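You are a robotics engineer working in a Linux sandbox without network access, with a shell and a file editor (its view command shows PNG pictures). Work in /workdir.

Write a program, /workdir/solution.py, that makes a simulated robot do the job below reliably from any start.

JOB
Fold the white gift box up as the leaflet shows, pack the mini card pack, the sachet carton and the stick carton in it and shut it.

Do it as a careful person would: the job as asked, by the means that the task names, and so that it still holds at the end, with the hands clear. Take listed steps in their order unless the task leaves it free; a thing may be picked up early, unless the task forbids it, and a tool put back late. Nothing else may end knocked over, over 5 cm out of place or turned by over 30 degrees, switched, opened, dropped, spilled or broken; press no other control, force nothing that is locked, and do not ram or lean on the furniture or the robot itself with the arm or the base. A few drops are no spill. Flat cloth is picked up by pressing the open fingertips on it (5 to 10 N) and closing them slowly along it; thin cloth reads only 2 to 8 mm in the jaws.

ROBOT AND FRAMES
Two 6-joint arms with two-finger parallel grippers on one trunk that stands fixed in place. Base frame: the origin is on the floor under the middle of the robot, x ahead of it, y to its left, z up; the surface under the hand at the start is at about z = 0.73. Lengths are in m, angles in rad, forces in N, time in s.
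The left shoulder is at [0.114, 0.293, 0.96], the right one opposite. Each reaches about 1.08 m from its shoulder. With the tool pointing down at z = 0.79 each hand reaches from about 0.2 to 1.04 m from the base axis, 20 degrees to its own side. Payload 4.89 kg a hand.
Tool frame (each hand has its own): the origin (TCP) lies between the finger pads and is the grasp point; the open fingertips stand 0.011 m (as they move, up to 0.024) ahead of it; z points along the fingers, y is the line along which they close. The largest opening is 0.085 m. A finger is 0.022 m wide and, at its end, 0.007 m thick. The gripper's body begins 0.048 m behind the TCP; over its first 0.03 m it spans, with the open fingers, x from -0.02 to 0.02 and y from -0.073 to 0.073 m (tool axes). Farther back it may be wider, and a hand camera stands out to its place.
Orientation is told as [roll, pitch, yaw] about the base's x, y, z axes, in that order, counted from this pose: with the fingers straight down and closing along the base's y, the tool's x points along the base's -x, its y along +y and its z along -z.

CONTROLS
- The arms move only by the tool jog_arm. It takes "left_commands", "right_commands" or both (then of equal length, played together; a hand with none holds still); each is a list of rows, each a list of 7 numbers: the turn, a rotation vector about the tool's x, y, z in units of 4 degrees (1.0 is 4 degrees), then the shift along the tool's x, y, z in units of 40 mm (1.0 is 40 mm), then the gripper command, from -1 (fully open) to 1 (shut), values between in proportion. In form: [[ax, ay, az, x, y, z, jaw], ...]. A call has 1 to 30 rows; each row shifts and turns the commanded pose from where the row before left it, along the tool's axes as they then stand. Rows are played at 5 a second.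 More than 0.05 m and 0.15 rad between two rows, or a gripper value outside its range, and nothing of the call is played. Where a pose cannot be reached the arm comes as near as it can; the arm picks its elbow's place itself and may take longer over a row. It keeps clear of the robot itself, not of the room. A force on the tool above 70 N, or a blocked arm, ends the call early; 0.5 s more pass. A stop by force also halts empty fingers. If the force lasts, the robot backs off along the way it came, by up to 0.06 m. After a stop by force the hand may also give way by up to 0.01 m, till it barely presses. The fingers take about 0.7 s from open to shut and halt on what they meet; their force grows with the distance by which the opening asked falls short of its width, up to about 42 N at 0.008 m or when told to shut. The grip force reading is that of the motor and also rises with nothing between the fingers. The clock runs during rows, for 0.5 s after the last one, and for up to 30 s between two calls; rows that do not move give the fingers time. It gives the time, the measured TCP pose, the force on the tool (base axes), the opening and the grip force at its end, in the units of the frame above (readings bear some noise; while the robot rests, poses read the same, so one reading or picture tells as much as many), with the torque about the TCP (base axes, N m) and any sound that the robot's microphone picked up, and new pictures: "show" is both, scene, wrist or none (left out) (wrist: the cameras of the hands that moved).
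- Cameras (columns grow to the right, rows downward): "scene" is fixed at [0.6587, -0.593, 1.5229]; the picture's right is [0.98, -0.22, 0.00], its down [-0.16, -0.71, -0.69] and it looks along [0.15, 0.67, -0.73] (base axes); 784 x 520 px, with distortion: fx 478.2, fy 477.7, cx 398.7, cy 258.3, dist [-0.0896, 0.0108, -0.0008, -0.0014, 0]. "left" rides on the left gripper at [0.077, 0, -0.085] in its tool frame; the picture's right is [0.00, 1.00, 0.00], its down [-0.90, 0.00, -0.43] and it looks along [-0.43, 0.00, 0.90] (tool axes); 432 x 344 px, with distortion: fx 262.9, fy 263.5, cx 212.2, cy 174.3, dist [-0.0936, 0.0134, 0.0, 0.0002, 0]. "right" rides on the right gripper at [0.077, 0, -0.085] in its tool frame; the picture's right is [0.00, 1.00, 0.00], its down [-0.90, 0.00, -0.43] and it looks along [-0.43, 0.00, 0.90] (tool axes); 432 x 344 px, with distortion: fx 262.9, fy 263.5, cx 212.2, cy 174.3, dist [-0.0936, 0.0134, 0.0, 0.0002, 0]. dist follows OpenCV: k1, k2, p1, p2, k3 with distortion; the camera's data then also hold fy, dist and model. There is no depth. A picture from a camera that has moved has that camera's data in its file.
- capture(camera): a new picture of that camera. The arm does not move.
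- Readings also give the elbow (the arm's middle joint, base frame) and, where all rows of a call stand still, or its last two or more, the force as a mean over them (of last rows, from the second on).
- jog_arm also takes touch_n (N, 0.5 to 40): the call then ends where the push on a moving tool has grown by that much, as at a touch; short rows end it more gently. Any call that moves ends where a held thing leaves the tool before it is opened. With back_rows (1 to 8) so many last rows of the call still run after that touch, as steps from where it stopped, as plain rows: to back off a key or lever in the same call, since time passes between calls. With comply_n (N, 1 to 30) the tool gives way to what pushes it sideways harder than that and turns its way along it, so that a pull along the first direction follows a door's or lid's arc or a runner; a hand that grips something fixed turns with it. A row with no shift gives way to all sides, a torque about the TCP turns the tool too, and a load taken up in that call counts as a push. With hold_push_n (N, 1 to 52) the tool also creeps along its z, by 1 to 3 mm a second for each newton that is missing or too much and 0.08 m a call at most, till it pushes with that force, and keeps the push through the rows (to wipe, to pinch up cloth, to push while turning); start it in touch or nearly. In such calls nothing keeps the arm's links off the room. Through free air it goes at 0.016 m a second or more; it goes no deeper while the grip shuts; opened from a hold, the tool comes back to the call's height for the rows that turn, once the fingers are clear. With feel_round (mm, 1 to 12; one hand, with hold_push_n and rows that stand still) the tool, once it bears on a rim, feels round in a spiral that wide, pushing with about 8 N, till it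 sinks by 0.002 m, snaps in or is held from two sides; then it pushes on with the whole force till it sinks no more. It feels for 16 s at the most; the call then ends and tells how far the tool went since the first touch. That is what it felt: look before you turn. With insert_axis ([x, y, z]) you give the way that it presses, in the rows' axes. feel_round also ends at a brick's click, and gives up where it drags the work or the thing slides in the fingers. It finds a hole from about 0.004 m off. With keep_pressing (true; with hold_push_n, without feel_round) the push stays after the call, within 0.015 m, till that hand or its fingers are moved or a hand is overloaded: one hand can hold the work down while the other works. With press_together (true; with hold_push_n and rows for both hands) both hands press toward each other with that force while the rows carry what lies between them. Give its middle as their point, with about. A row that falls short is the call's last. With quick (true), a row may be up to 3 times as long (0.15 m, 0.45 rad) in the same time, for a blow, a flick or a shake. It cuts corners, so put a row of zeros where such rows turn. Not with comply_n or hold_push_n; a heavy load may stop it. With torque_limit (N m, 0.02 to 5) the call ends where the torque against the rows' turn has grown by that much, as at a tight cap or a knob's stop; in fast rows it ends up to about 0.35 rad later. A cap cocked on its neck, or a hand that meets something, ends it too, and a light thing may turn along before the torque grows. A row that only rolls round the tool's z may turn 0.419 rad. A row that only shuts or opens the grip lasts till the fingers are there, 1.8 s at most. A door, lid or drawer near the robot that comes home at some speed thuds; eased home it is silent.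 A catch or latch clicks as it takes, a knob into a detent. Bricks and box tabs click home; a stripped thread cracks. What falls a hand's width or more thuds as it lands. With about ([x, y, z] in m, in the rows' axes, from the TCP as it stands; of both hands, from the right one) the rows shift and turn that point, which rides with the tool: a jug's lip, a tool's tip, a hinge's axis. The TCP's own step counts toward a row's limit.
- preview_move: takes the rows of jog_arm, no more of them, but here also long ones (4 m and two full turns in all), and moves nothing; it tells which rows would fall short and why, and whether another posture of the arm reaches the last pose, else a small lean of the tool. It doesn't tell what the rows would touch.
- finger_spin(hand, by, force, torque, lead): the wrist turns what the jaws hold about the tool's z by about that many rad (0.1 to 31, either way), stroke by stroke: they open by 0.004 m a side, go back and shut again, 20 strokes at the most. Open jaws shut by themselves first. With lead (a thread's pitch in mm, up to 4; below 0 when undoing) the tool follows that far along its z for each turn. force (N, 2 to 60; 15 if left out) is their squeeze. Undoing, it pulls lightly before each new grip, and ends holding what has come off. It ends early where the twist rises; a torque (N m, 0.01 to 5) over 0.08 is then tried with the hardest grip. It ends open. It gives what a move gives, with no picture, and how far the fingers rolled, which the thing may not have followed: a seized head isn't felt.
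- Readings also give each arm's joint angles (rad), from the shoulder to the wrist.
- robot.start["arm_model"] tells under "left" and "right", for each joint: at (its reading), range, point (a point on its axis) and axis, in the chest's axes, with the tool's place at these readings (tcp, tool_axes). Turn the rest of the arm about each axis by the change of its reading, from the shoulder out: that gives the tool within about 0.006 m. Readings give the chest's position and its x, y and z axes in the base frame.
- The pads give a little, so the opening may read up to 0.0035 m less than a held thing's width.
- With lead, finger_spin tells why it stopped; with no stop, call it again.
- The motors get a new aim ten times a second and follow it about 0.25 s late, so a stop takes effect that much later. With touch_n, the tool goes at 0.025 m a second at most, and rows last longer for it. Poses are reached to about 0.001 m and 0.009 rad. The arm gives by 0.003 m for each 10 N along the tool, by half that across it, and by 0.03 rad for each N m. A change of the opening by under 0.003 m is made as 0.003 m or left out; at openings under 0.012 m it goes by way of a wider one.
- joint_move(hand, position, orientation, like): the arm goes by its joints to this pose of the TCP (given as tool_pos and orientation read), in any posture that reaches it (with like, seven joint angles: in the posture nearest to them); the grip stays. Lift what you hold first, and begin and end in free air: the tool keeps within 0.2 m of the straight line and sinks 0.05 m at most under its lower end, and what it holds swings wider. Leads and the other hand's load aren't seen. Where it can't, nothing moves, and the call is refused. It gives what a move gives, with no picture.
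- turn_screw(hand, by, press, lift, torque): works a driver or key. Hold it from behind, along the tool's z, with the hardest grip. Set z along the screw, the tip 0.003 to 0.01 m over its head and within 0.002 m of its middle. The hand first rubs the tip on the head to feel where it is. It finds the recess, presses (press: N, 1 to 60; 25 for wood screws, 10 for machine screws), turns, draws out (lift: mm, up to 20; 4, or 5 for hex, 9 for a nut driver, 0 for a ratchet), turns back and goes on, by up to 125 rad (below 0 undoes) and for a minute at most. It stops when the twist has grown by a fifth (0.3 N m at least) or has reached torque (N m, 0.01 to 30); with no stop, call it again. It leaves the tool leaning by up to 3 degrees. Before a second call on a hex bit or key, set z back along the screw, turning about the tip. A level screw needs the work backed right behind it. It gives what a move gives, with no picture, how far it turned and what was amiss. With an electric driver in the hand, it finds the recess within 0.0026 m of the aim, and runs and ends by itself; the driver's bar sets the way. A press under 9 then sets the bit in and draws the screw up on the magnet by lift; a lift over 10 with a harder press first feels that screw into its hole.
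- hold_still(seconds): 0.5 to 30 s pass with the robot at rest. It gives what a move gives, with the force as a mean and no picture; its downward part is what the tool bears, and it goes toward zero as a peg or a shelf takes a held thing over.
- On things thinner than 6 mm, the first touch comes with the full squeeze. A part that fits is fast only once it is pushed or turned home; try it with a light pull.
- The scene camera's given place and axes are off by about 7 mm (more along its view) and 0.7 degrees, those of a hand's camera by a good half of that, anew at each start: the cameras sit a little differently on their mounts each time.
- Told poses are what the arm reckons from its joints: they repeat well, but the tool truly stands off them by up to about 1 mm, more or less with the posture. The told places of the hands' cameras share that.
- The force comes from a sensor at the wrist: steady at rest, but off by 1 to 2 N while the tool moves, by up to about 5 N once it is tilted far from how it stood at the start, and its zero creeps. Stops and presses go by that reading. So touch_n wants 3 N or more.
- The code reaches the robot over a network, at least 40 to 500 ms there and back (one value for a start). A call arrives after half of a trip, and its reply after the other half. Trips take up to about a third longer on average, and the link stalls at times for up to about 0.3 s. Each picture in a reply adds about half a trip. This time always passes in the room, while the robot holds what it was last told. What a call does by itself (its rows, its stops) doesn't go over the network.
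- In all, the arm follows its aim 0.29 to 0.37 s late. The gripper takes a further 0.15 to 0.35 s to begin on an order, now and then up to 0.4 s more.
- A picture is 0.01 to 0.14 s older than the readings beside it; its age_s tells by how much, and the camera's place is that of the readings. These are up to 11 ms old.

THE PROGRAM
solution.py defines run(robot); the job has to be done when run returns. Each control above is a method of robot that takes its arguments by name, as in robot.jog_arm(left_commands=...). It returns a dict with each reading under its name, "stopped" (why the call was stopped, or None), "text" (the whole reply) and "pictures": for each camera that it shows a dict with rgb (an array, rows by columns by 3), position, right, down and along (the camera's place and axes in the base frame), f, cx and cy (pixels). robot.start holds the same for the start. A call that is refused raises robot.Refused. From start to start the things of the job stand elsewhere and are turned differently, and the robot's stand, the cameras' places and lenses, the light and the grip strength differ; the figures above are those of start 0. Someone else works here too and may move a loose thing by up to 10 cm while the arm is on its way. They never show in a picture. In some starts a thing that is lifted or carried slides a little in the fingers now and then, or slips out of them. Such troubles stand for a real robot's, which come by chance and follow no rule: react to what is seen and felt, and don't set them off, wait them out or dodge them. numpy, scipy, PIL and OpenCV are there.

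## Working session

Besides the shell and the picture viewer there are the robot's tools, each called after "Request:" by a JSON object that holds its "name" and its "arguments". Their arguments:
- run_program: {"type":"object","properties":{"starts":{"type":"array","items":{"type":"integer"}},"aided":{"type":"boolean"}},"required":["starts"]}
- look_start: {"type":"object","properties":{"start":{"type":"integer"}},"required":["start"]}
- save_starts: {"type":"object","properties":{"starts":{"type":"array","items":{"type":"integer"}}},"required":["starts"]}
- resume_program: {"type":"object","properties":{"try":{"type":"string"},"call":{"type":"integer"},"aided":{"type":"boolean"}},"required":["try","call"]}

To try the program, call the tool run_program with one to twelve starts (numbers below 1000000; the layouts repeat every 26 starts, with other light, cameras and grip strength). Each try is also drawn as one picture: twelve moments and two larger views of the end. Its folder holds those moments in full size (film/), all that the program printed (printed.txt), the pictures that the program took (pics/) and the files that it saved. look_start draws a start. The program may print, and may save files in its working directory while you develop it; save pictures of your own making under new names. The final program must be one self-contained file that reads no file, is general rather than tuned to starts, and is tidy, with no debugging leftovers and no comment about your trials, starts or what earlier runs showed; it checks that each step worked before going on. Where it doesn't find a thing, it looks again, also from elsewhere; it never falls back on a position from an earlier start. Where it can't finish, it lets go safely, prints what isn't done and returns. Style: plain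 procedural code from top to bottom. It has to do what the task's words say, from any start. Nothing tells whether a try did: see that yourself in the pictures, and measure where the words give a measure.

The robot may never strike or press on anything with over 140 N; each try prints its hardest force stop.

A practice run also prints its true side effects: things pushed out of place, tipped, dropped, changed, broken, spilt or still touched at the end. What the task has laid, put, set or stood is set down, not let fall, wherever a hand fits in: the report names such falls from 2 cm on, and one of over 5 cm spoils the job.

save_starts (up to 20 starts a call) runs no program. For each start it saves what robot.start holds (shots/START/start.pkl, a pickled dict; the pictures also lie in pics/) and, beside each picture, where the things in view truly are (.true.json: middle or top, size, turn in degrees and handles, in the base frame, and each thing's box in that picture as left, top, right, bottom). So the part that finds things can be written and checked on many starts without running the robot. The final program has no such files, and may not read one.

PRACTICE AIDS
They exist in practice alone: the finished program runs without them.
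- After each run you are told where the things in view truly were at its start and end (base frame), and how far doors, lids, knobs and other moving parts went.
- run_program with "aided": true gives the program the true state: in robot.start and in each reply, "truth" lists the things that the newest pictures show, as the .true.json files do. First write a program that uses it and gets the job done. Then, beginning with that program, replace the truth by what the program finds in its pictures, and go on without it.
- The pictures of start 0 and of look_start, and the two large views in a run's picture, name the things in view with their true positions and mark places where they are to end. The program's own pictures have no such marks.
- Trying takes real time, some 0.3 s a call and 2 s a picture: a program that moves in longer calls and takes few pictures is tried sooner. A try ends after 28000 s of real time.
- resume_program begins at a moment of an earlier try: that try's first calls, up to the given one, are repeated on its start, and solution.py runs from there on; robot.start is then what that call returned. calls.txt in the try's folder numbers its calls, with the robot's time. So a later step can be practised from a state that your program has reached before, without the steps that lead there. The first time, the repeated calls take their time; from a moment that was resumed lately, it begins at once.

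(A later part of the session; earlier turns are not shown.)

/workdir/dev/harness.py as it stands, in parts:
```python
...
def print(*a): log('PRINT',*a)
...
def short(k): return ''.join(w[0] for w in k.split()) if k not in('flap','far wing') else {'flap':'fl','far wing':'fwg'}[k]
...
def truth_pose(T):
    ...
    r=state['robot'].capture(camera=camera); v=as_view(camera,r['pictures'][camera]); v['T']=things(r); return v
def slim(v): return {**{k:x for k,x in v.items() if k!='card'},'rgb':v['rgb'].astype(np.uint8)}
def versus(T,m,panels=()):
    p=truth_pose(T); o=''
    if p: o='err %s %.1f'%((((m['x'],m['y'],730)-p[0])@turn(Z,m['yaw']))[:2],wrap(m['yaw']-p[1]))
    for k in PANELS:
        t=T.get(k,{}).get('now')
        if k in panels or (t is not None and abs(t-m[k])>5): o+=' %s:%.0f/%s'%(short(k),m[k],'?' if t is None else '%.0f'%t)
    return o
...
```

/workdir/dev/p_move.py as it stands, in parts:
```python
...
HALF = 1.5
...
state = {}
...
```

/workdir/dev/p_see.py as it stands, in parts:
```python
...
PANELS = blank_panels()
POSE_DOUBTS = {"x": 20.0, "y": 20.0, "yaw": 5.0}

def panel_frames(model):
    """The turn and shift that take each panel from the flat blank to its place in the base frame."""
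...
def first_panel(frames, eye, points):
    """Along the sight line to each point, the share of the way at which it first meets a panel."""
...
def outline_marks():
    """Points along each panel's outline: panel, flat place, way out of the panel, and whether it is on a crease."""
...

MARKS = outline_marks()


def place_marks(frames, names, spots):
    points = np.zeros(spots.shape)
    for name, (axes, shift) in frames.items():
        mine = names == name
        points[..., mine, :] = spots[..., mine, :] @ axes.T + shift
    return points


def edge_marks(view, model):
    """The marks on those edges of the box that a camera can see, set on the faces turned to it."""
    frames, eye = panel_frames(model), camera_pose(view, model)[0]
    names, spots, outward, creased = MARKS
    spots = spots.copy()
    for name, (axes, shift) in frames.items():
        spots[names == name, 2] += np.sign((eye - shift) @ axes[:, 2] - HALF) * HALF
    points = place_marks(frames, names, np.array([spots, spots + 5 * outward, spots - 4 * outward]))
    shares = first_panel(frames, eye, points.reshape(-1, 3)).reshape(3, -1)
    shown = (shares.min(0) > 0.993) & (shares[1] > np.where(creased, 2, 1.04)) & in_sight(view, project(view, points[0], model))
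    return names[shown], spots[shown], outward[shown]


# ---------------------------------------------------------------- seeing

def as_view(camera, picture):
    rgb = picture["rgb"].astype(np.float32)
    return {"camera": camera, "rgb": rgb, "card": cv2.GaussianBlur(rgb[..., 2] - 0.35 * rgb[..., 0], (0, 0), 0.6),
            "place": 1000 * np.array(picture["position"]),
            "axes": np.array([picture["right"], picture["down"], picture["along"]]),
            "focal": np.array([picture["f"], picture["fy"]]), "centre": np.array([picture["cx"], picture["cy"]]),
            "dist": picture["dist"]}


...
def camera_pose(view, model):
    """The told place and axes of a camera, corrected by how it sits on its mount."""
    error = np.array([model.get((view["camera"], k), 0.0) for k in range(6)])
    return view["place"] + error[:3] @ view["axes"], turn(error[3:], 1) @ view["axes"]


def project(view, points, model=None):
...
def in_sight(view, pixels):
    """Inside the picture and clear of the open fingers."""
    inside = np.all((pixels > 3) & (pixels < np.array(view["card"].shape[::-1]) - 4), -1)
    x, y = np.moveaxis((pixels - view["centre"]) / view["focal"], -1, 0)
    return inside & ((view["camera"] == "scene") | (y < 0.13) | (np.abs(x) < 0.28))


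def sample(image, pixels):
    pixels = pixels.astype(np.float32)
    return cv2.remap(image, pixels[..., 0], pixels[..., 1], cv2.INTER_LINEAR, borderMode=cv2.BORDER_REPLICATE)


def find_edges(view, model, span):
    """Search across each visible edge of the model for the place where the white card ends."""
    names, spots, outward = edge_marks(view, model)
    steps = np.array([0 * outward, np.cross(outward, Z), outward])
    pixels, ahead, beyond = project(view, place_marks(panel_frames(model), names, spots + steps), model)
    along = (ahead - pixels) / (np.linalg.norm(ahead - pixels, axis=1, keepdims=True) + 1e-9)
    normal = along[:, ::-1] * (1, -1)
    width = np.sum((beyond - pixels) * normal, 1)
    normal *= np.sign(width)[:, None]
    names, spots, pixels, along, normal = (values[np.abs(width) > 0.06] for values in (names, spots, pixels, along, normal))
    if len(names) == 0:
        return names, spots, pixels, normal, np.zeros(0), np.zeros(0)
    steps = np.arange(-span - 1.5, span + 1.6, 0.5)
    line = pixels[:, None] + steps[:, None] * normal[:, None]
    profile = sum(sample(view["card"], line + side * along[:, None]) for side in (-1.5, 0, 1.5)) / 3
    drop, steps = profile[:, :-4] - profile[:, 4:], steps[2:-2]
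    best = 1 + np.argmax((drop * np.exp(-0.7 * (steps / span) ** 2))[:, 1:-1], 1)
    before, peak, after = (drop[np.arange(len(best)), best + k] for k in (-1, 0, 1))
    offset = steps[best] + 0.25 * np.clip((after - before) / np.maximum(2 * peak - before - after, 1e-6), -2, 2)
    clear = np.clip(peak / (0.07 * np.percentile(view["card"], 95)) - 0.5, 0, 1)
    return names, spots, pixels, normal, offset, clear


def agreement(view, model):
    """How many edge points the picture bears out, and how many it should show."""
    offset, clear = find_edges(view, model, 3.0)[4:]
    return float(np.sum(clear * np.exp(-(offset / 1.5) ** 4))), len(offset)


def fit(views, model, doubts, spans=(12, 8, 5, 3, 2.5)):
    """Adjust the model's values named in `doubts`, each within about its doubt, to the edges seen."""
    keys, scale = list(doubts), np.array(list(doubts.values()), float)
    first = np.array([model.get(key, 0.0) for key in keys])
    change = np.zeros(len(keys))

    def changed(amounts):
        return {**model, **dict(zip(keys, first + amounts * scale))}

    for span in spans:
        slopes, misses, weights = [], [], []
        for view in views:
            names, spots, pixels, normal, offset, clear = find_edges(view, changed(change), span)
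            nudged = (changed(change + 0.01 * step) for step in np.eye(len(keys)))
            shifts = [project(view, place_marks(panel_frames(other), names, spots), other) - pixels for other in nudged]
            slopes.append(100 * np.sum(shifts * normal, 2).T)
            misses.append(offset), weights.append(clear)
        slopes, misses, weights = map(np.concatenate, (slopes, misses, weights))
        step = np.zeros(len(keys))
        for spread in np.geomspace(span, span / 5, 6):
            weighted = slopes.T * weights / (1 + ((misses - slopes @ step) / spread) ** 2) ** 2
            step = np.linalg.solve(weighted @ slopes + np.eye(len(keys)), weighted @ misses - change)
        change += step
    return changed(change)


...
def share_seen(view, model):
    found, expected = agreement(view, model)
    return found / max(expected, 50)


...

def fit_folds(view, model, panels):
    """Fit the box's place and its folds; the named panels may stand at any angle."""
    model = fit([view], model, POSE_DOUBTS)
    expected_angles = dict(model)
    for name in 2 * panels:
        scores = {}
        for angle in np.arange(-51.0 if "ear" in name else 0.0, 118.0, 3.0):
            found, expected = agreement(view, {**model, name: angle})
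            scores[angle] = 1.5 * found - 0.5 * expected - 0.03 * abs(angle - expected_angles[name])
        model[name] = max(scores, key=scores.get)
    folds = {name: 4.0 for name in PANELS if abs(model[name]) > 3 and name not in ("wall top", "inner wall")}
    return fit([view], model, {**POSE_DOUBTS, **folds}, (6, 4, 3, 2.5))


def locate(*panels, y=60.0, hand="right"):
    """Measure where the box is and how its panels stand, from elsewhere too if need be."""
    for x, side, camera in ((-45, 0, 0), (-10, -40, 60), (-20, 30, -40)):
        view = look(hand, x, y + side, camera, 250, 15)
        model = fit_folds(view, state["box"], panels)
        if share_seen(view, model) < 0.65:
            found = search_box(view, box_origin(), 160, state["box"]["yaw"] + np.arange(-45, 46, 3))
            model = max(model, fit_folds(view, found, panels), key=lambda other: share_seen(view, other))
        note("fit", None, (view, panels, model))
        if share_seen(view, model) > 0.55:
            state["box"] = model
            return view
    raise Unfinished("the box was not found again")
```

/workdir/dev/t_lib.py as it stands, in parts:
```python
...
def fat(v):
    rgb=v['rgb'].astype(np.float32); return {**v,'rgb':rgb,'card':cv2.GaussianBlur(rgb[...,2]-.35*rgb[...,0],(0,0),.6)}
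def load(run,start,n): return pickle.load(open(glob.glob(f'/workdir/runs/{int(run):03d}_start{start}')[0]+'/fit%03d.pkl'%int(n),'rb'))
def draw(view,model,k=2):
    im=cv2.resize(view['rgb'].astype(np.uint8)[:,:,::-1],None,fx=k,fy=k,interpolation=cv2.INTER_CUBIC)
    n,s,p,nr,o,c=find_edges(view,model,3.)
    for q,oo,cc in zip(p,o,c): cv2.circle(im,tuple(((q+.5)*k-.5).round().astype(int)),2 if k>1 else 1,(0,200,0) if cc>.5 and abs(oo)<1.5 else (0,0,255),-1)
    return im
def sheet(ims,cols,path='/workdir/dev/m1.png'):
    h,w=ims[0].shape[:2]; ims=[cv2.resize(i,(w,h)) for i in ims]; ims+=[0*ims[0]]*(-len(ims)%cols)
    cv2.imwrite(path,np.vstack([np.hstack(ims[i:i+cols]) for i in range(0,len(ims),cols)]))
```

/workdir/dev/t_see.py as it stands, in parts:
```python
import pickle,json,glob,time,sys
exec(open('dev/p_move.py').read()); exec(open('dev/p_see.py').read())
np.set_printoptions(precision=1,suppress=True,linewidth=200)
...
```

```bash
cd /workdir; dev/last 4 '==|fit|FAIL|PRINT|AMISS|stop|DONE|heard|MISS|station' 200
```

```text
#### runs/041_start0
== survey t0 04:14:40 cpu1
== fold_sides t23 04:15:05 cpu10
 station [100.0, 120.0]
 fit2 t35 moved [5.8 -10.5] 3.7 sh0.92 err [1 -1.1] 0.1
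 station [100.0, 120.0]
 fit3 t44 moved [3.9 1.4] 1.2 sh0.91 err [1 -1.1] 0.1
 station [100.0, 120.0]
 fit4 t99 moved [0.6 1] -0.7 sh0.91 err [0.9 -1.3] 0.1 fs:86/86 ffe:-15/-13 fbe:-13/-13
 station [60.0, 120.0]
 fit5 t118 moved [1.6 0.3] 0.1 sh0.86 err [1 -1.2] 0.2 fs:86/86
 fit6 t160 moved [-2.5 0.7] -0.6 sh0.80 err [1.1 -1.4] 0.1 ns:87/87 nfe:-16/-15 nbe:0/-15
== fold_ears t163 04:16:25 cpu15
 stop r [-117 -15 47] F [-2 0 -0] stopped in row 11 (right hand): the force on the tool changed by as mu
 fit7 t259 moved [-2.4 1] -0.4 sh0.80 err [1.1 -1.6] 0.2 ns:76/76 nbe:91/92 fs:87/87 ffe:88/87 fbe:89/89
 stop l [107 -14 49] F [1 -0 -0] stopped in row 14 (left hand): the force on the tool changed by as muc
 fit8 t317 moved [-1.4 0.4] 0.0 sh0.80 err [0.9 -1.5] 0.1 ns:88/88 nfe:91/91
== fold_front t320 04:18:04 cpu21
 heard: click, click
 fit9 t384 moved [-0.3 0.5] 0.1 sh0.85 err [1.4 -0.1] 0.1 fw:89/90
== fold_lid_panels t386 04:18:44 cpu22
 station [60.0, 8.0]
 fit10 t403 moved [2.3 -0.3] 0.3 sh0.78 err [2 -0.8] 0.1 fs:108/90
 fit11 t456 moved [-0.8 -2.3] 0.3 sh0.76 err [2.2 -1] 0.2 fl:77/78 fs:107/90
 fit12 t515 moved [-1.5 0.9] -0.4 sh0.74 err [2.8 -0.3] 0.4 fs:107/90 fwg:93/96
 fit13 t556 moved [-4 1.7] -0.0 sh0.62 err [0.7 0.4] 0.3 nw:93/94 fs:107/89
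 station [60.0, 8.0]
 stop l [95 194 -29] F [1 0 0] stopped in row 10 (left hand): the force on the tool changed by as muc
PRINT Trouble: the fingers did not get under the card
 fit14 t594 moved [0.9 0.2] 1.7 sh0.70 err [2 0.1] 0.2 bw:0/0 l:0/? fs:107/89
 AMISS ['back wall']
 station [60.0, 8.0]
 fit15 t612 moved [2.5 0.3] 0.5 sh0.62 err [2.2 0.2] -0.2 fs:109/90
 stop l [94 193 -29] F [-0 0 0] stopped in row 10 (left hand): the force on the tool changed by as muc
PRINT Trouble: the fingers did not get under the card
 fit16 t650 moved [-1 -0.8] 1.3 sh0.59 err [2.3 -0.1] 0.0 bw:0/0 l:0/? fs:111/90
 AMISS ['back wall']
 station [60.0, 8.0]
 fit17 t669 moved [2.3 0.6] 0.1 sh0.66 err [2 0] 0.4 fs:89/90
 stop l [92 193 -29] F [-1 -0 -0] stopped in row 10 (left hand): the force on the tool changed by as muc
PRINT Trouble: the fingers did not get under the card
 fit18 t704 moved [-3.6 -1.4] 2.0 sh0.74 err [-0.3 -0.1] -0.1 bw:0/0 l:0/?
 AMISS ['back wall']
FAIL Unfinished('not in place: back wall') ['fold_lid_panels:1114', 'carry_out:773']
#### runs/041_start20
== survey t0 04:14:40 cpu1
== fold_sides t23 04:15:03 cpu9
 station [100.0, 11.67]
 fit2 t36 moved [-1 6.1] -6.2 sh0.93 err [0.8 -0.1] -0.1
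 station [100.0, 3.67]
 fit3 t45 moved [-0.5 -0.3] -0.3 sh0.92 err [0.3 -0.3] 0.1
 station [100.0, 3.67]
 fit4 t98 moved [0.6 0.2] -0.6 sh0.89 err [0.3 -1] 0.0 fs:88/87 ffe:-17/-16 fbe:-17/-16
 station [60.0, 19.67]
 fit5 t117 moved [0.1 0] -0.2 sh0.87 err [0.4 -0.7] -0.1 fs:87/87
 fit6 t158 moved [-3.3 1] -0.5 sh0.76 err [0.7 -0.5] -0.1 ns:87/86 nfe:-13/-13 nbe:-13/-13
== fold_ears t161 04:16:22 cpu15
 station [167.9, -4.33]
 fit7 t178 moved [0.4 -0.5] -0.1 sh0.87 err [0.7 -0.3] 0.0 fs:87/87
 stop r [-117 -15 47] F [-0 -0 1] stopped in row 11 (right hand): the force on the tool changed by as mu
 fit8 t272 moved [-1.2 0.9] -0.1 sh0.83 err [0.8 -0.5] -0.0 ns:79/78 nbe:92/92 fs:88/88 ffe:99/88 fbe:90/89
 station [60.0, 19.67]
 fit9 t292 moved [1.3 -0.4] -0.1 sh0.80 err [0.4 -0.7] -0.1 fs:88/88 ffe:100/88
 stop l [108 -15 47] F [-0 0 -0] stopped in row 14 (left hand): the force on the tool changed by as muc
 fit10 t346 moved [-1.5 0.6] -0.0 sh0.77 err [0.4 -0.3] 0.2 ns:87/87 nfe:91/90 ffe:99/88
== fold_front t349 04:18:20 cpu22
 heard: click, click
 fit11 t410 moved [0.2 0.7] 0.2 sh0.78 err [1.4 -0.6] 0.4 fw:90/90 ffe:99/90
== fold_lid_panels t412 04:18:57 cpu23
 station [60.0, -116.33]
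 fit12 t429 moved [2.5 1] 0.4 sh0.78 err [1 -0.8] -0.1 fs:89/90 ffe:99/90
 fit13 t482 moved [-0.7 -1.3] 0.6 sh0.80 err [0.9 -0.2] 0.2 fl:78/78
 fit14 t540 moved [0.1 1.7] -0.5 sh0.72 err [1.3 -0.3] 0.2 fwg:94/96 ffe:99/90
 fit15 t582 moved [-0.8 0.1] 0.0 sh0.65 err [1.9 -1.4] 0.1 nw:99/96
 station [60.0, -116.33]
 stop l [93 194 -29] F [-0 0 -1] stopped in row 10 (left hand): the force on the tool changed by as muc
PRINT Trouble: the fingers did not get under the card
 fit16 t620 moved [-2.4 0.1] 1.6 sh0.67 err [2.1 -0.4] 0.2 bw:0/0 l:0/? ffe:99/90
 AMISS ['back wall']
 station [60.0, -116.33]
 fit17 t638 moved [2.2 0.7] 0.4 sh0.65 err [2.2 -0] 0.3 fs:89/89 ffe:99/90
 stop l [94 194 -30] F [1 -0 -1] stopped in row 10 (left hand): the force on the tool changed by as muc
PRINT Trouble: the fingers did not get under the card
 fit18 t673 moved [-1.5 0.1] 1.4 sh0.65 err [1.4 0] -0.2 bw:0/0 l:0/? ffe:99/90
 AMISS ['back wall']
 station [60.0, -116.33]
 fit19 t692 moved [2.7 -0.8] -0.0 sh0.65 err [2 -0.8] -0.1 fs:89/90 ffe:99/90
 stop l [93 194 -29] F [0 -0 -1] stopped in row 10 (left hand): the force on the tool changed by as muc
PRINT Trouble: the fingers did not get under the card
 fit20 t726 moved [-1.8 -0.5] 1.4 sh0.65 err [1.6 0.1] 0.2 bw:0/0 l:0/? ffe:99/90
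 AMISS ['back wall']
FAIL Unfinished('not in place: back wall') ['fold_lid_panels:1114', 'carry_out:773']
#### runs/041_start22
== survey t0 04:14:40 cpu1
== fold_sides t24 04:15:06 cpu9
 station [100.0, -148.92]
 fit2 t39 moved [8.7 -7.2] 3.4 sh0.92 err [0.9 -0.9] -0.1
 station [100.0, -148.92]
 fit3 t48 moved [0.5 -0.5] 0.4 sh0.92 err [0.7 -0.9] -0.2
 station [100.0, -148.92]
 fit4 t106 moved [-0.4 -0.9] -0.4 sh0.90 err [0.8 -1.4] -0.2 fs:89/89 ffe:-27/-22 fbe:-22/-22
 station [60.0, -148.92]
 fit5 t126 moved [1.3 -0.5] 0.2 sh0.89 err [0.7 -1.9] -0.2 fs:89/89
 fit6 t167 moved [-2 0.8] -0.6 sh0.80 err [1 -2.2] -0.1 ns:89/89 nfe:-48/-21 nbe:-45/-21
== fold_ears t171 04:16:28 cpu15
 stop r [-117 -15 46] F [-1 0 -0] stopped in row 10 (right hand): the force on the tool changed by as mu
 fit7 t268 moved [-1.1 0.6] -0.3 sh0.76 err [1 -2.2] -0.1 ns:80/80 nfe:-49/-21 nbe:92/93 fs:89/90 ffe:99/89 fbe:90/90
 stop l [108 -15 48] F [1 0 -0] stopped in row 14 (left hand): the force on the tool changed by as muc
 fit8 t327 moved [-0.9 0.8] 0.0 sh0.79 err [1.2 -1.6] -0.1 ns:90/89 nfe:99/89 ffe:100/89
== fold_front t331 04:18:07 cpu20
 heard: click, click
 fit9 t394 moved [-1.3 -1.3] -0.2 sh0.83 err [1.5 -1.2] 0.0 fw:89/90 iw:94/88 nfe:100/90 ffe:99/90
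== fold_lid_panels t397 04:18:47 cpu21
 station [60.0, -260.92]
 fit10 t414 moved [2.6 -0.2] 0.2 sh0.81 err [1.9 -0.8] 0.1 iw:94/88 nfe:101/90 fs:89/90 ffe:99/90
 fit11 t468 moved [-2 -1.6] 0.3 sh0.76 err [-0.4 -1.4] -0.3 fl:77/77 nfe:101/90
 fit12 t526 moved [1.5 1.7] -0.3 sh0.70 err [1.8 -0.6] 0.0 nfe:101/90 fwg:93/95 ffe:99/90
 fit13 t571 moved [-3.6 -0.1] 0.1 sh0.64 err [-0 -1] -0.3 nw:102/95 nfe:101/90
 station [60.0, -260.92]
 stop l [94 193 -29] F [-1 0 0] stopped in row 10 (left hand): the force on the tool changed by as muc
PRINT Trouble: the fingers did not get under the card
 fit14 t607 moved [-1.7 -0.5] 1.8 sh0.76 err [0.2 -0.7] 0.0 iw:94/88 bw:0/0 l:0/? nfe:101/90 ffe:99/90
 AMISS ['back wall']
 station [60.0, -260.92]
 fit15 t626 moved [0.2 2.6] 0.0 sh0.65 err [-0.6 1.6] -0.5 iw:94/88 nfe:101/90 fs:91/90 ffe:99/90
 stop l [93 193 -29] F [1 1 0] stopped in row 10 (left hand): the force on the tool changed by as muc
PRINT Trouble: the fingers did not get under the card
 fit16 t661 moved [-1.9 -0.9] 1.6 sh0.72 err [-0.2 1.1] -0.4 iw:94/88 bw:0/-0 l:0/? nfe:101/90 ffe:100/90
 AMISS ['back wall']
 station [60.0, -260.92]
 fit17 t680 moved [0.4 0.2] 0.0 sh0.67 err [-0.5 1.6] -0.2 iw:94/88 nfe:101/90 fs:91/90 ffe:100/90
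 stop l [93 194 -29] F [-0 1 -1] stopped in row 10 (left hand): the force on the tool changed by as muc
PRINT Trouble: the fingers did not get under the card
 fit18 t715 moved [-2.9 -0.5] 1.9 sh0.69 err [-0.5 1] -0.1 iw:94/88 bw:0/0 l:0/? nfe:101/90 nbe:98/93 ffe:99/90
 AMISS ['back wall']
FAIL Unfinished('not in place: back wall') ['fold_lid_panels:1114', 'carry_out:773']
#### runs/041_start7
== survey t0 04:14:40 cpu1
== fold_sides t24 04:15:05 cpu9
 station [100.0, 119.13]
 fit2 t38 moved [-1.6 -13.6] -0.2 sh0.93 err [-0.1 0.7] -0.3
 station [100.0, 119.13]
 fit3 t48 moved [1 -1.6] 0.0 sh0.93 err [0.3 0.3] -0.4
 station [100.0, 119.13]
 fit4 t107 moved [0.9 -0.1] -0.5 sh0.89 err [0.3 -0.5] -0.4 fs:86/87 ffe:-13/-13 fbe:-13/-13
 station [60.0, 119.13]
 fit5 t128 moved [0.6 -1] -0.4 sh0.88 err [0.3 -0.4] -0.5 fs:87/87
 fit6 t170 moved [-2 1.4] -0.5 sh0.77 err [0.9 -0.2] -0.4 ns:89/89 nfe:-45/-22 nbe:18/-22
== fold_ears t174 04:16:28 cpu15
 stop r [-116 -15 47] F [-2 1 1] stopped in row 11 (right hand): the force on the tool changed by as mu
 fit7 t273 moved [-1.3 1.2] -0.2 sh0.74 err [0.6 -0.9] -0.3 ns:-45/79 nfe:-45/-22 nbe:-6/93 fs:87/87 ffe:90/90 fbe:90/90
 AMISS ['near side', 'near back ear']
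 stop r [-116 -14 47] F [-2 1 0] stopped in row 11 (right hand): the force on the tool changed by as mu
 fit8 t336 moved [-1.4 0.5] -0.3 sh0.75 err [0.5 -0.5] -0.3 ns:-45/78 nfe:-45/-22 nbe:-3/95 fs:87/87 ffe:90/90 fbe:90/89
 AMISS ['near side', 'near back ear']
 stop r [-116 -15 48] F [-3 -0 0] stopped in row 11 (right hand): the force on the tool changed by as mu
 fit9 t400 moved [-1.1 0.9] -0.1 sh0.72 err [0.8 -0.6] -0.3 ns:78/78 nfe:-48/-22 nbe:98/98 fs:87/87 ffe:90/90 fbe:90/89
 MISS ['fold_last_ear', 'fold_ear', 'go_over'] [139 -112 26] got [138 -114 17] 1 q [20 37 0 116 170 69 148]
PRINT Trouble: the left hand did not reach its place
 fit10 t436 moved [-14.2 6.1] -5.6 sh0.71 err [0.9 -1] -0.3 ns:70/69 nfe:-23/-22
 AMISS ['near side', 'near front ear']
 MISS ['fold_last_ear', 'fold_ear', 'go_over'] [140 -111 26] got [136 -109 23] 1 q [18 38 0 111 165 67 146]
PRINT Trouble: the left hand did not reach its place
 fit11 t471 moved [-5.6 1.6] -2.1 sh0.72 err [0.8 -0.7] -0.3 ns:64/64 nfe:-23/-23
 AMISS ['near side', 'near front ear']
 stop l [107 -15 49] F [1 -0 -0] stopped in row 14 (left hand): the force on the tool changed by as muc
 fit12 t529 moved [-1.3 0.8] -0.5 sh0.76 err [1 -0.5] -0.4 ns:82/81 nfe:100/-23
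 AMISS ['near side']
FAIL Unfinished('not in place: near side') ['fold_ears:884', 'carry_out:773']
```

```bash
cd /workdir; cat dev/t_fit.py dev/t_lib.py; python dev/t_fit.py 41:7:7 41:7:6 41:0:10 41:20:8 41:0:13 41:22:8
```

```text
"t_fit run:start:n ... ; draws truth-angle model | refit"
exec(open('/workdir/dev/t_lib.py').read()); ims=[]
for a in sys.argv[1:]:
    _,v,panels,b,m=load(*a.split(':')); v=fat(v); state['box']=b
    t=time.time(); m=fit_folds(v,b,panels); print(a,'sh%.2f'%share_seen(v,m),versus(v['T'],m,panels),'%.1fs'%(time.time()-t))
    ims.append(draw(v,{**m,**{k:v['T'][k]['now'] for k in PANELS if 'now' in v['T'].get(k,{})}}))
sheet(ims,2 if len(ims)<5 else 3)
import pickle,json,glob,time,sys
for p in('move','see','fold','pack','lid'): exec(open(f'/workdir/dev/p_{p}.py').read())
np.set_printoptions(precision=1,suppress=True,linewidth=200)
def note(*a): pass
H=open('/workdir/dev/harness.py').read(); exec(H[H.index('def mine('):H.index('def peek')]); exec(H[H.index('def versus('):H.index('def keep')])
def fat(v):
    rgb=v['rgb'].astype(np.float32); return {**v,'rgb':rgb,'card':cv2.GaussianBlur(rgb[...,2]-.35*rgb[...,0],(0,0),.6)}
def load(run,start,n): return pickle.load(open(glob.glob(f'/workdir/runs/{int(run):03d}_start{start}')[0]+'/fit%03d.pkl'%int(n),'rb'))
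def draw(view,model,k=2):
    im=cv2.resize(view['rgb'].astype(np.uint8)[:,:,::-1],None,fx=k,fy=k,interpolation=cv2.INTER_CUBIC)
    n,s,p,nr,o,c=find_edges(view,model,3.)
    for q,oo,cc in zip(p,o,c): cv2.circle(im,tuple(((q+.5)*k-.5).round().astype(int)),2 if k>1 else 1,(0,200,0) if cc>.5 and abs(oo)<1.5 else (0,0,255),-1)
    return im
def sheet(ims,cols,path='/workdir/dev/m1.png'):
    h,w=ims[0].shape[:2]; ims=[cv2.resize(i,(w,h)) for i in ims]; ims+=[0*ims[0]]*(-len(ims)%cols)
    cv2.imwrite(path,np.vstack([np.hstack(ims[i:i+cols]) for i in range(0,len(ims),cols)]))
41:7:7 sh0.74 err [ 0.6 -0.9] -0.3 ns:-45/79 nfe:-45/-22 nbe:-6/93 fs:87/87 ffe:90/90 fbe:90/90 3.2s
41:7:6 sh0.77 err [ 0.9 -0.2] -0.4 ns:89/89 nfe:-45/-22 nbe:18/-22 2.0s
41:0:10 sh0.78 err [ 2.  -0.8] 0.1 fs:108/90 0.6s
41:20:8 sh0.83 err [ 0.8 -0.5] -0.0 ns:79/78 nbe:92/92 fs:88/88 ffe:99/88 fbe:90/89 3.5s
41:0:13 sh0.60 err [0.9 0.4] 0.3 nw:93/94 fs:103/89 0.7s
41:22:8 sh0.79 err [ 1.2 -1.6] -0.1 ns:90/89 nfe:99/89 ffe:100/89 1.3s
```

View /workdir/dev/m1.png

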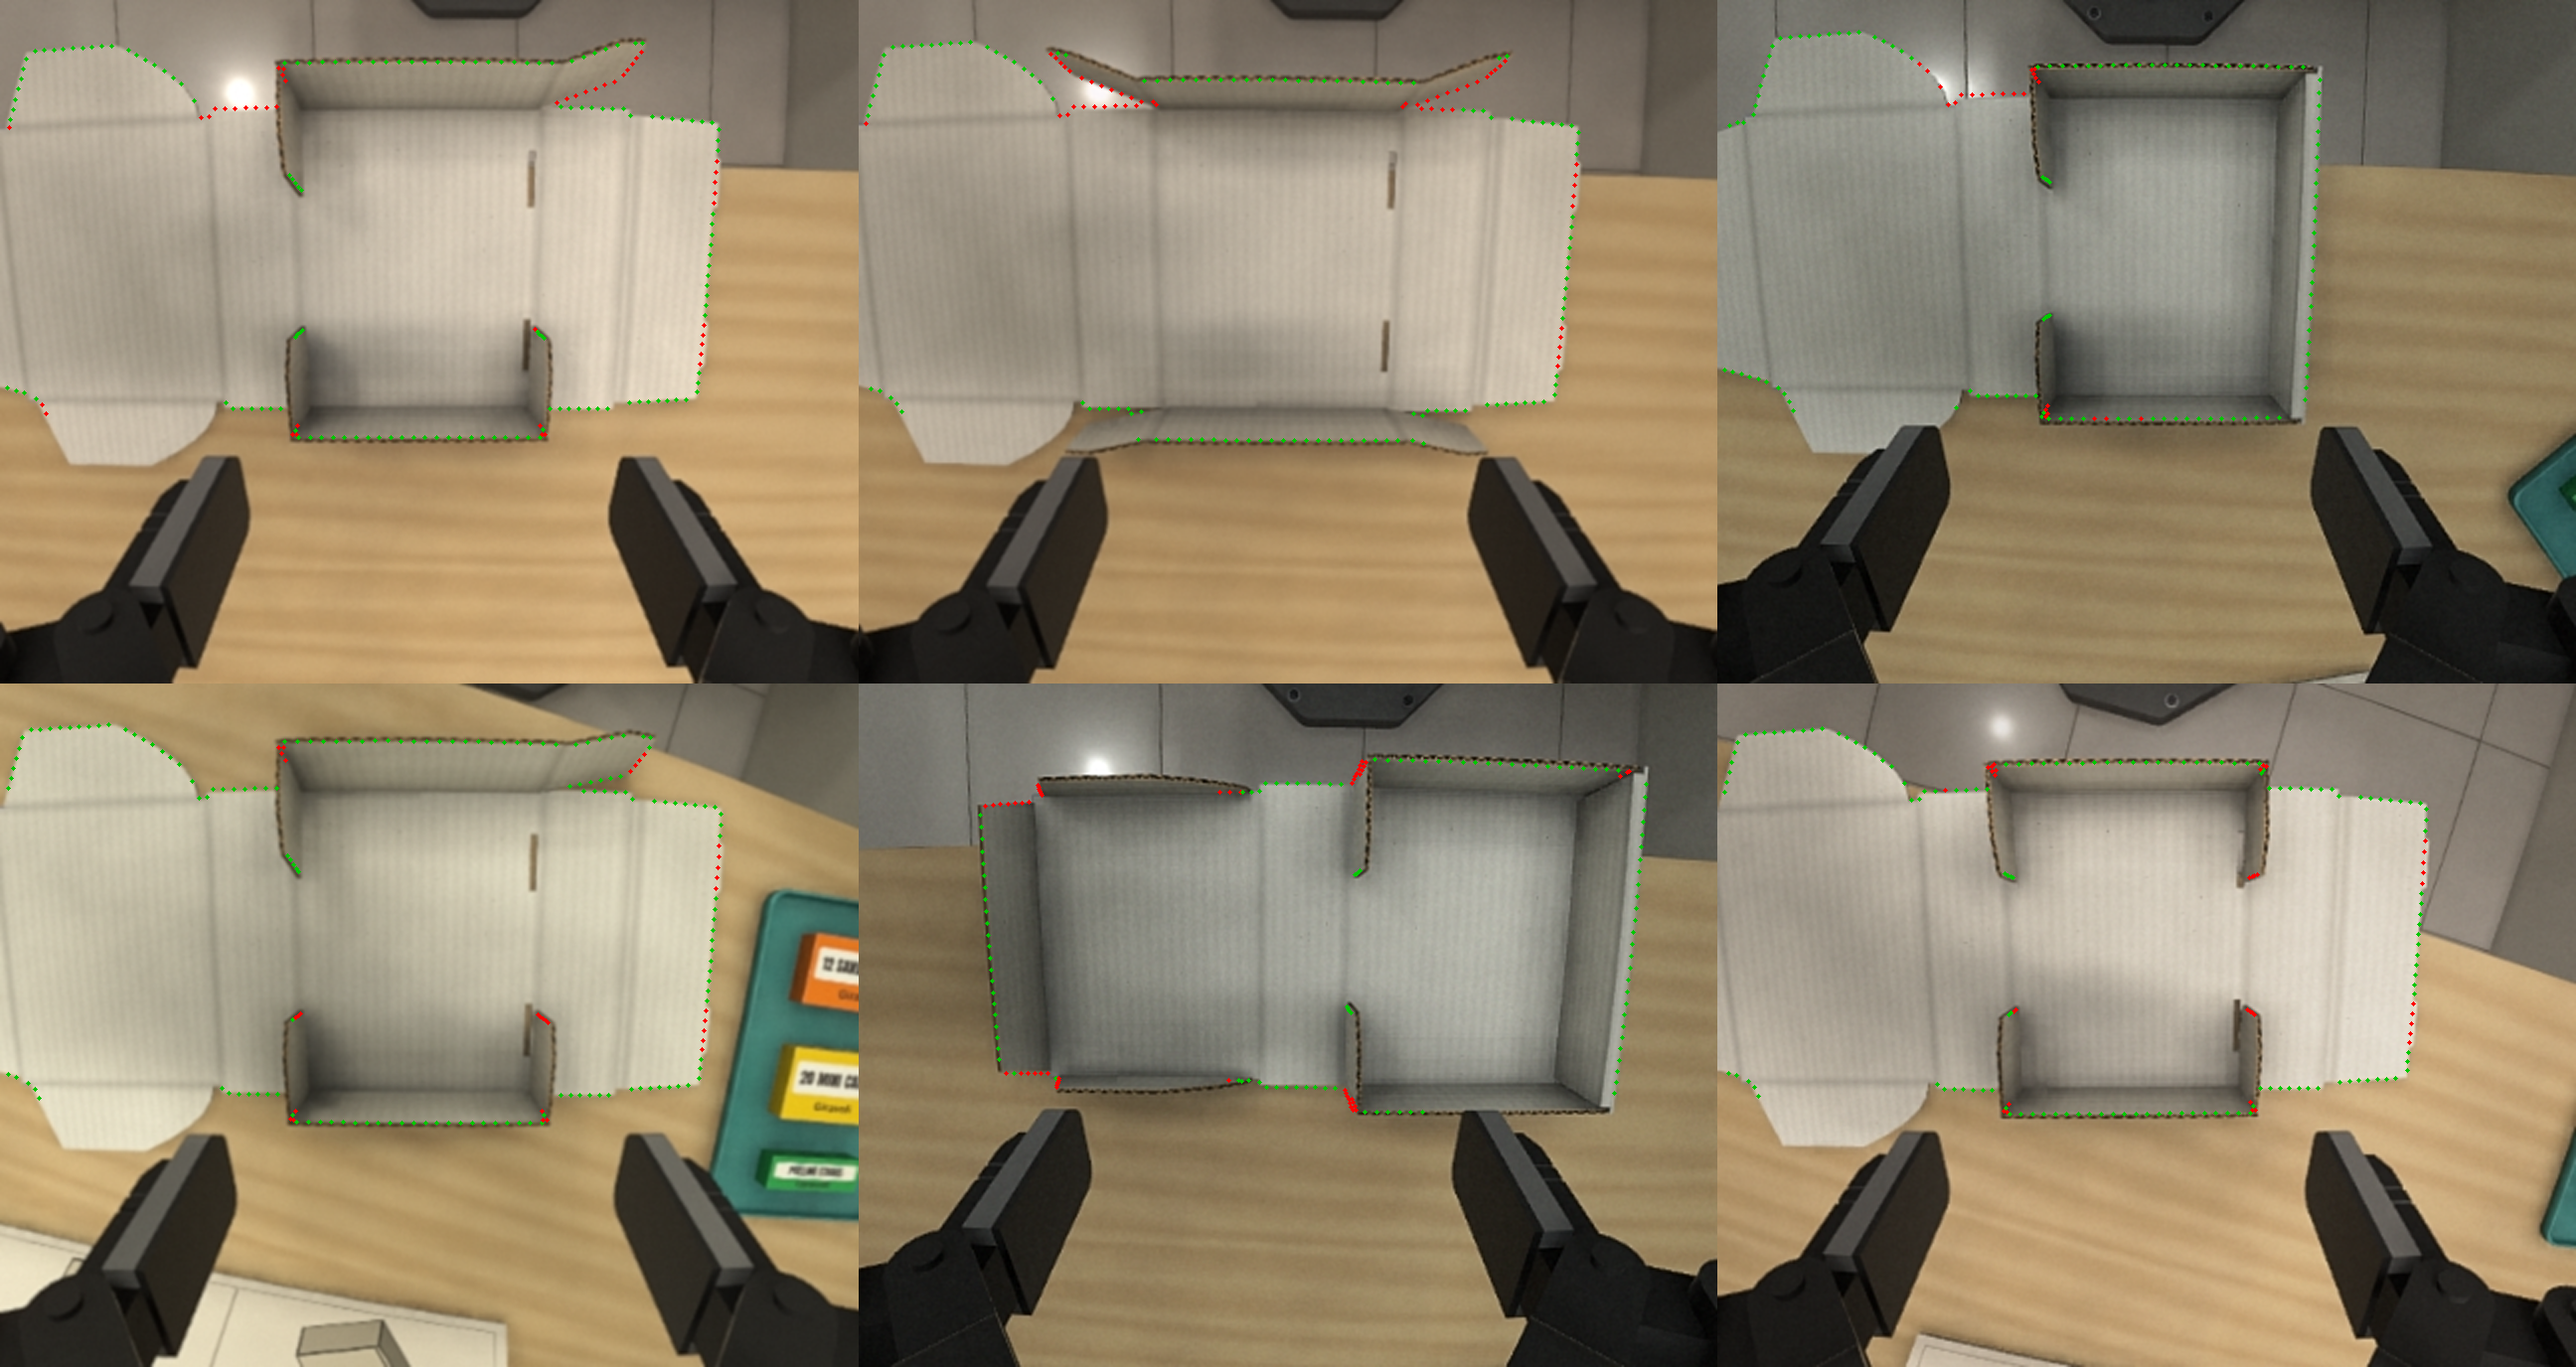

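```bash
cd /workdir; cp dev/p_see.py /tmp/p_see_old.py; python - <<'E'
s=open('dev/p_see.py').read()
a=s.index('def edge_marks'); b=s.index('# ---------------------------------------------------------------- seeing')
s=s[:a]+'''def edge_marks(view, model):
    """The marks that a camera can see: on the box's silhouette, or on a brown cut edge that faces it."""
    frames, eye = panel_frames(model), camera_pose(view, model)[0]
    names, spots, outward, creased = MARKS
    sight = np.array([(eye - frames[name][1]) @ frames[name][0] for name in PANELS])[PANEL_OF_MARK] - spots
    sight /= np.linalg.norm(sight, axis=1, keepdims=True)
    cut = ~creased & (np.sum(sight * outward, 1) > 0.6)
    spots = spots + np.outer(np.sign(sight[:, 2]) * ~cut, HALF * Z)
    points = place_marks(frames, names, np.array([spots, spots + 5 * outward, spots - 4 * outward]))
    shares = first_panel(frames, eye, points.reshape(-1, 3)).reshape(3, -1)
    free = (shares.min(0) > 0.993) & (shares[1] > np.where(creased, 2, 1.04)) & (np.abs(sight[:, 2]) > 0.15)
    broadside = np.abs(np.sum(sight * np.cross(outward, Z), 1)) < 0.8
    shown = np.where(cut, shares[0] > 0.993, free) & broadside & in_sight(view, project(view, points[0], model))
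    return names[shown], spots[shown], outward[shown], cut[shown]


'''+s[b:]
s=s.replace("MARKS = outline_marks()\n","MARKS = outline_marks()\nPANEL_OF_MARK = [list(PANELS).index(name) for name in MARKS[0]]\n")
a=s.index('def find_edges'); b=s.index('def fit(views')
s=s[:a]+'''def find_edges(view, model, span):
    """Search across each visible edge of the model for the end of the white card or the dark line of a cut."""
    names, spots, outward, cut = edge_marks(view, model)
    if len(names) == 0:
        return names, spots, np.zeros((0, 2)), np.zeros((0, 2)), np.zeros(0), np.zeros(0)
    steps = np.array([0 * outward, np.cross(outward, Z), outward])
    pixels, ahead, beyond = project(view, place_marks(panel_frames(model), names, spots + steps), model)
    along = (ahead - pixels) / (np.linalg.norm(ahead - pixels, axis=1, keepdims=True) + 1e-9)
    normal = along[:, ::-1] * (1, -1)
    normal *= np.where(np.sum((beyond - pixels) * normal, 1) < 0, -1, 1)[:, None]
    steps = np.arange(-span - 3.5, span + 3.6, 0.5)
    line = pixels[:, None] + steps[:, None] * normal[:, None]
    card, blue = np.moveaxis(sum(sample(view["shades"], line + side * along[:, None]) for side in (-2, 0, 2)) / 3, 2, 0)
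    valley = np.sqrt(np.maximum(blue[:, :-12] - blue[:, 6:-6], 0) * np.maximum(blue[:, 12:] - blue[:, 6:-6], 0))
    drop, steps = np.where(cut[:, None], 0.4 * valley, card[:, 4:-8] - card[:, 8:-4]), steps[6:-6]
    best = 1 + np.argmax((drop * np.exp(-0.7 * (steps / span) ** 2))[:, 1:-1], 1)
    before, peak, after = (drop[np.arange(len(best)), best + k] for k in (-1, 0, 1))
    offset = steps[best] + 0.25 * np.clip((after - before) / np.maximum(2 * peak - before - after, 1e-6), -2, 2)
    return names, spots, pixels, normal, offset, np.clip(peak / (0.07 * view["white"]) - 0.5, 0, 1)


def agreement(view, model, panels=tuple(PANELS), slack=1.5):
    """How many edge points of the named panels the picture bears out, and how many it should show."""
    names, _, _, _, offset, clear = find_edges(view, model, 2 * slack)
    named = np.isin(names, panels)
    return float(np.sum(named * clear * np.exp(-(offset / slack) ** 4))), int(named.sum())


'''+s[b:]
s=s.replace('''    return {"camera": camera, "rgb": rgb, "card": cv2.GaussianBlur(rgb[..., 2] - 0.35 * rgb[..., 0], (0, 0), 0.6),
''','''    shades = cv2.GaussianBlur(np.dstack([rgb[..., 2] - 0.35 * rgb[..., 0], rgb[..., 2]]), (0, 0), 0.6)
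    return {"camera": camera, "rgb": rgb, "shades": shades, "white": np.percentile(shades[..., 0], 95),
''')
s=s.replace('np.array(view["card"].shape[::-1])','np.array(view["rgb"].shape[1::-1])')
a=s.index('def fit_folds'); b=s.index('def locate(')
s=s[:a]+'''def fit_folds(view, model, panels):
    """Fit the box's place and its folds; the named panels may stand at any angle."""
    model = fit([view], model, POSE_DOUBTS)
    for name in panels:
        scores = {}
        for angle in np.arange(-51.0 if name.endswith(" ear") else 0.0, 118.0, 3.0):
            found, expected = agreement(view, {**model, name: angle}, WITNESSES.get(name, [name]), 2.0)
            scores[angle] = 1.5 * found - 0.5 * expected - 0.02 * abs(angle - model[name])
        model = fit([view], {**model, name: max(scores, key=scores.get)}, {name: 4.0}, (3, 2.5))
    folds = {name: 4.0 for name in PANELS if abs(model[name]) > 3 and name not in ("wall top", "inner wall")}
    return fit([view], model, {**POSE_DOUBTS, **folds}, (6, 4, 3, 2.5))


'''+s[b:]
s=s.replace('POSE_DOUBTS = {','''# Panels with few edges of their own are judged by those that they carry too.
WITNESSES = {"front wall": ["front wall", "wall top", "inner wall"], "back wall": ["back wall", "lid", "near wing", "far wing"],
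             "lid": ["lid", "near wing", "far wing", "flap"]}
POSE_DOUBTS = {''',1)
open('dev/p_see.py','w').write(s)
s=open('dev/t_lib.py').read()
a=s.index('def fat'); b=s.index('def load')
s=s[:a]+'''def fat(v):
    rgb=v['rgb'].astype(np.float32); sh=cv2.GaussianBlur(np.dstack([rgb[...,2]-.35*rgb[...,0],rgb[...,2]]),(0,0),.6); return {**v,'rgb':rgb,'shades':sh,'white':np.percentile(sh[...,0],95)}
'''+s[b:]
open('dev/t_lib.py','w').write(s)
s=open('dev/harness.py').read().replace("if k!='card'","if k!='shades'"); open('dev/harness.py','w').write(s)
E
cat > dev/t_all.py <<'E'
"t_all run [start]: refit every saved fit, starting from truth for unnamed panels"
exec(open('/workdir/dev/t_lib.py').read())
for d in sorted(glob.glob(f'/workdir/runs/{int(sys.argv[1]):03d}_start'+(sys.argv[2] if len(sys.argv)>2 else '*'))):
    out=[]
    for f in sorted(glob.glob(d+'/fit*.pkl')):
        a=pickle.load(open(f,'rb'))
        if a[0]!='fit': continue
        _,v,panels,b,m=a; v=fat(v); T=v['T']
        b={**b,**{k:T[k]['now'] for k in PANELS if k not in panels and 'now' in T.get(k,{}) and k not in('wall top','inner wall')}}; state['box']=b
        m=fit_folds(v,b,panels); p=truth_pose(T)
        e=np.linalg.norm((m['x'],m['y'],730)-p[0]) if p else 0
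        bad=' '.join('%s:%.0f/%.0f'%(short(k),m[k],T[k]['now']) for k in PANELS if 'now' in T.get(k,{}) and abs(T[k]['now']-m[k])>2.5)
        out.append(f"{int(f[-7:-4])}:{share_seen(v,m):.2f},{e:.1f} {bad}".strip())
    print(d[-8:],' | '.join(out))
E
(python dev/t_all.py 41 '[07]' > /tmp/a &  python dev/t_all.py 41 '2*' >/tmp/b; wait); cat /tmp/a /tmp/b
```

```text
1_start0 2:0.93,1.5 | 3:0.92,1.5 | 4:0.91,1.6 | 5:0.86,1.5 | 6:0.81,1.7 | 7:0.81,1.8 | 8:0.87,1.5 | 9:0.88,1.5 wt:86/90 iw:94/89 | 10:0.87,1.4 wt:86/90 iw:94/89 | 11:0.92,1.8 wt:86/90 | 12:0.84,2.2 wt:86/90 iw:94/89 | 13:0.86,1.0 wt:86/90 | 14:0.84,0.8 wt:86/90 iw:94/89 | 15:0.84,0.9 wt:86/90 iw:94/89 | 16:0.83,0.9 wt:86/90 iw:94/89 | 17:0.84,0.7 wt:86/90 iw:94/89 | 18:0.85,0.8 wt:86/90 iw:94/89
1_start7 2:0.93,0.7 | 3:0.93,0.4 | 4:0.89,0.5 | 5:0.89,0.4 | 6:0.78,0.9 | 7:0.80,1.0 | 8:0.80,0.6 | 9:0.80,0.9 | 10:0.76,0.9 | 11:0.78,1.0 | 12:0.81,1.1 nfe:-10/-23
_start20 2:0.93,0.8 | 3:0.92,0.4 | 4:0.90,1.1 | 5:0.88,0.8 | 6:0.80,0.8 | 7:0.93,0.8 | 8:0.91,0.9 | 9:0.79,0.8 | 10:0.84,0.5 | 11:0.85,1.6 iw:94/91 | 12:0.83,1.3 iw:94/91 | 13:0.87,0.4 | 14:0.80,1.5 | 15:0.78,1.6 | 16:0.78,0.2 iw:94/91 | 17:0.84,0.9 iw:94/91 | 18:0.77,0.5 iw:94/91 | 19:0.82,0.8 iw:94/91 | 20:0.77,0.6 iw:94/91
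_start22 2:0.93,1.3 | 3:0.92,1.2 | 4:0.92,1.7 ffe:-25/-22 | 5:0.91,1.9 | 6:0.84,2.4 | 7:0.88,2.3 | 8:0.89,1.9 | 9:0.93,2.2 wt:86/91 iw:94/88 | 10:0.90,2.2 wt:86/91 iw:94/88 | 11:0.89,1.4 wt:86/91 | 12:0.91,2.2 wt:86/91 | 13:0.86,1.3 wt:86/91 | 14:0.88,1.3 wt:86/91 iw:94/88 | 15:0.91,1.8 wt:86/91 iw:94/88 | 16:0.88,1.3 wt:86/91 iw:94/88 | 17:0.88,1.7 wt:86/91 iw:94/88 | 18:0.68,2.1 wt:86/91 iw:94/88 bw:9/0
```

```bash
cd /workdir; python dev/t_fit.py 41:7:12 41:22:18
```

```text
41:7:12 sh0.81 err [ 1.  -0.5] -0.4 ns:82/81 nfe:-10/-23 0.6s
41:22:18 sh0.63 err [-1.3  2.1] 0.1 iw:94/88 bw:5/0 l:39/? nfe:101/90 ffe:100/90 0.5s
```

View /workdir/dev/m1.png

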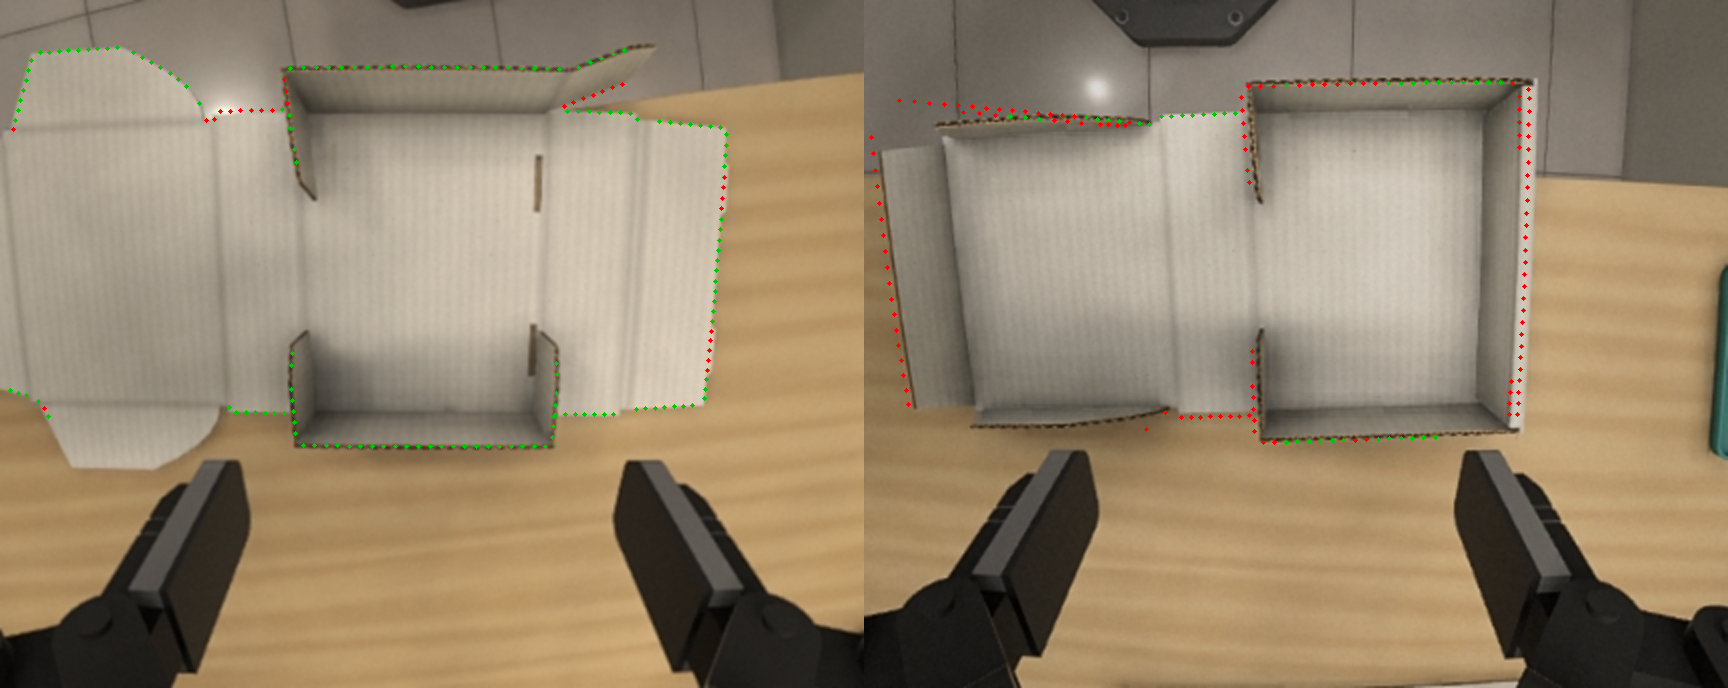

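```bash
cd /workdir; cat > /tmp/t.py <<'E'
exec(open('/workdir/dev/t_lib.py').read())
_,v,panels,b,m=load(41,22,18); v=fat(v); T=v['T']
b={**b,**{k:T[k]['now'] for k in PANELS if k not in panels and 'now' in T.get(k,{}) and k not in('wall top','inner wall')}}; state['box']=b
print({k:round(b[k]) for k in PANELS},panels)
m=fit([v],b,POSE_DOUBTS); print(versus(T,m),share_seen(v,m))
for n in panels: print(n,[(a,*np.round(agreement(v,{**m,n:a},WITNESSES[n],2.)).astype(int).tolist()) for a in range(0,46,3)])
sheet([draw(v,b),draw(v,m)],2)
E
python /tmp/t.py
```

```text
{'base': 0, 'front wall': 90, 'wall top': 86, 'inner wall': 94, 'back wall': 0, 'lid': 0, 'flap': 80, 'near side': 90, 'near wing': 102, 'near front ear': 90, 'near back ear': 93, 'far side': 90, 'far wing': 95, 'far front ear': 90, 'far back ear': 90} ('back wall', 'lid')
err [ 0.3 -1.9] -0.0 iw:94/88 0.6809006931236815
back wall [(0, 27, 44), (3, 25, 42), (6, 27, 41), (9, 27, 40), (12, 20, 41), (15, 10, 40), (18, 5, 40), (21, 4, 40), (24, 3, 41), (27, 2, 40), (30, 2, 38), (33, 2, 35), (36, 2, 35), (39, 1, 35), (42, 1, 31), (45, 1, 42)]
lid [(0, 27, 61), (3, 37, 62), (6, 11, 61), (9, 13, 48), (12, 16, 40), (15, 19, 38), (18, 16, 36), (21, 14, 35), (24, 13, 35), (27, 11, 35), (30, 5, 31), (33, 3, 31), (36, 2, 33), (39, 6, 37), (42, 11, 31), (45, 0, 52)]
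```

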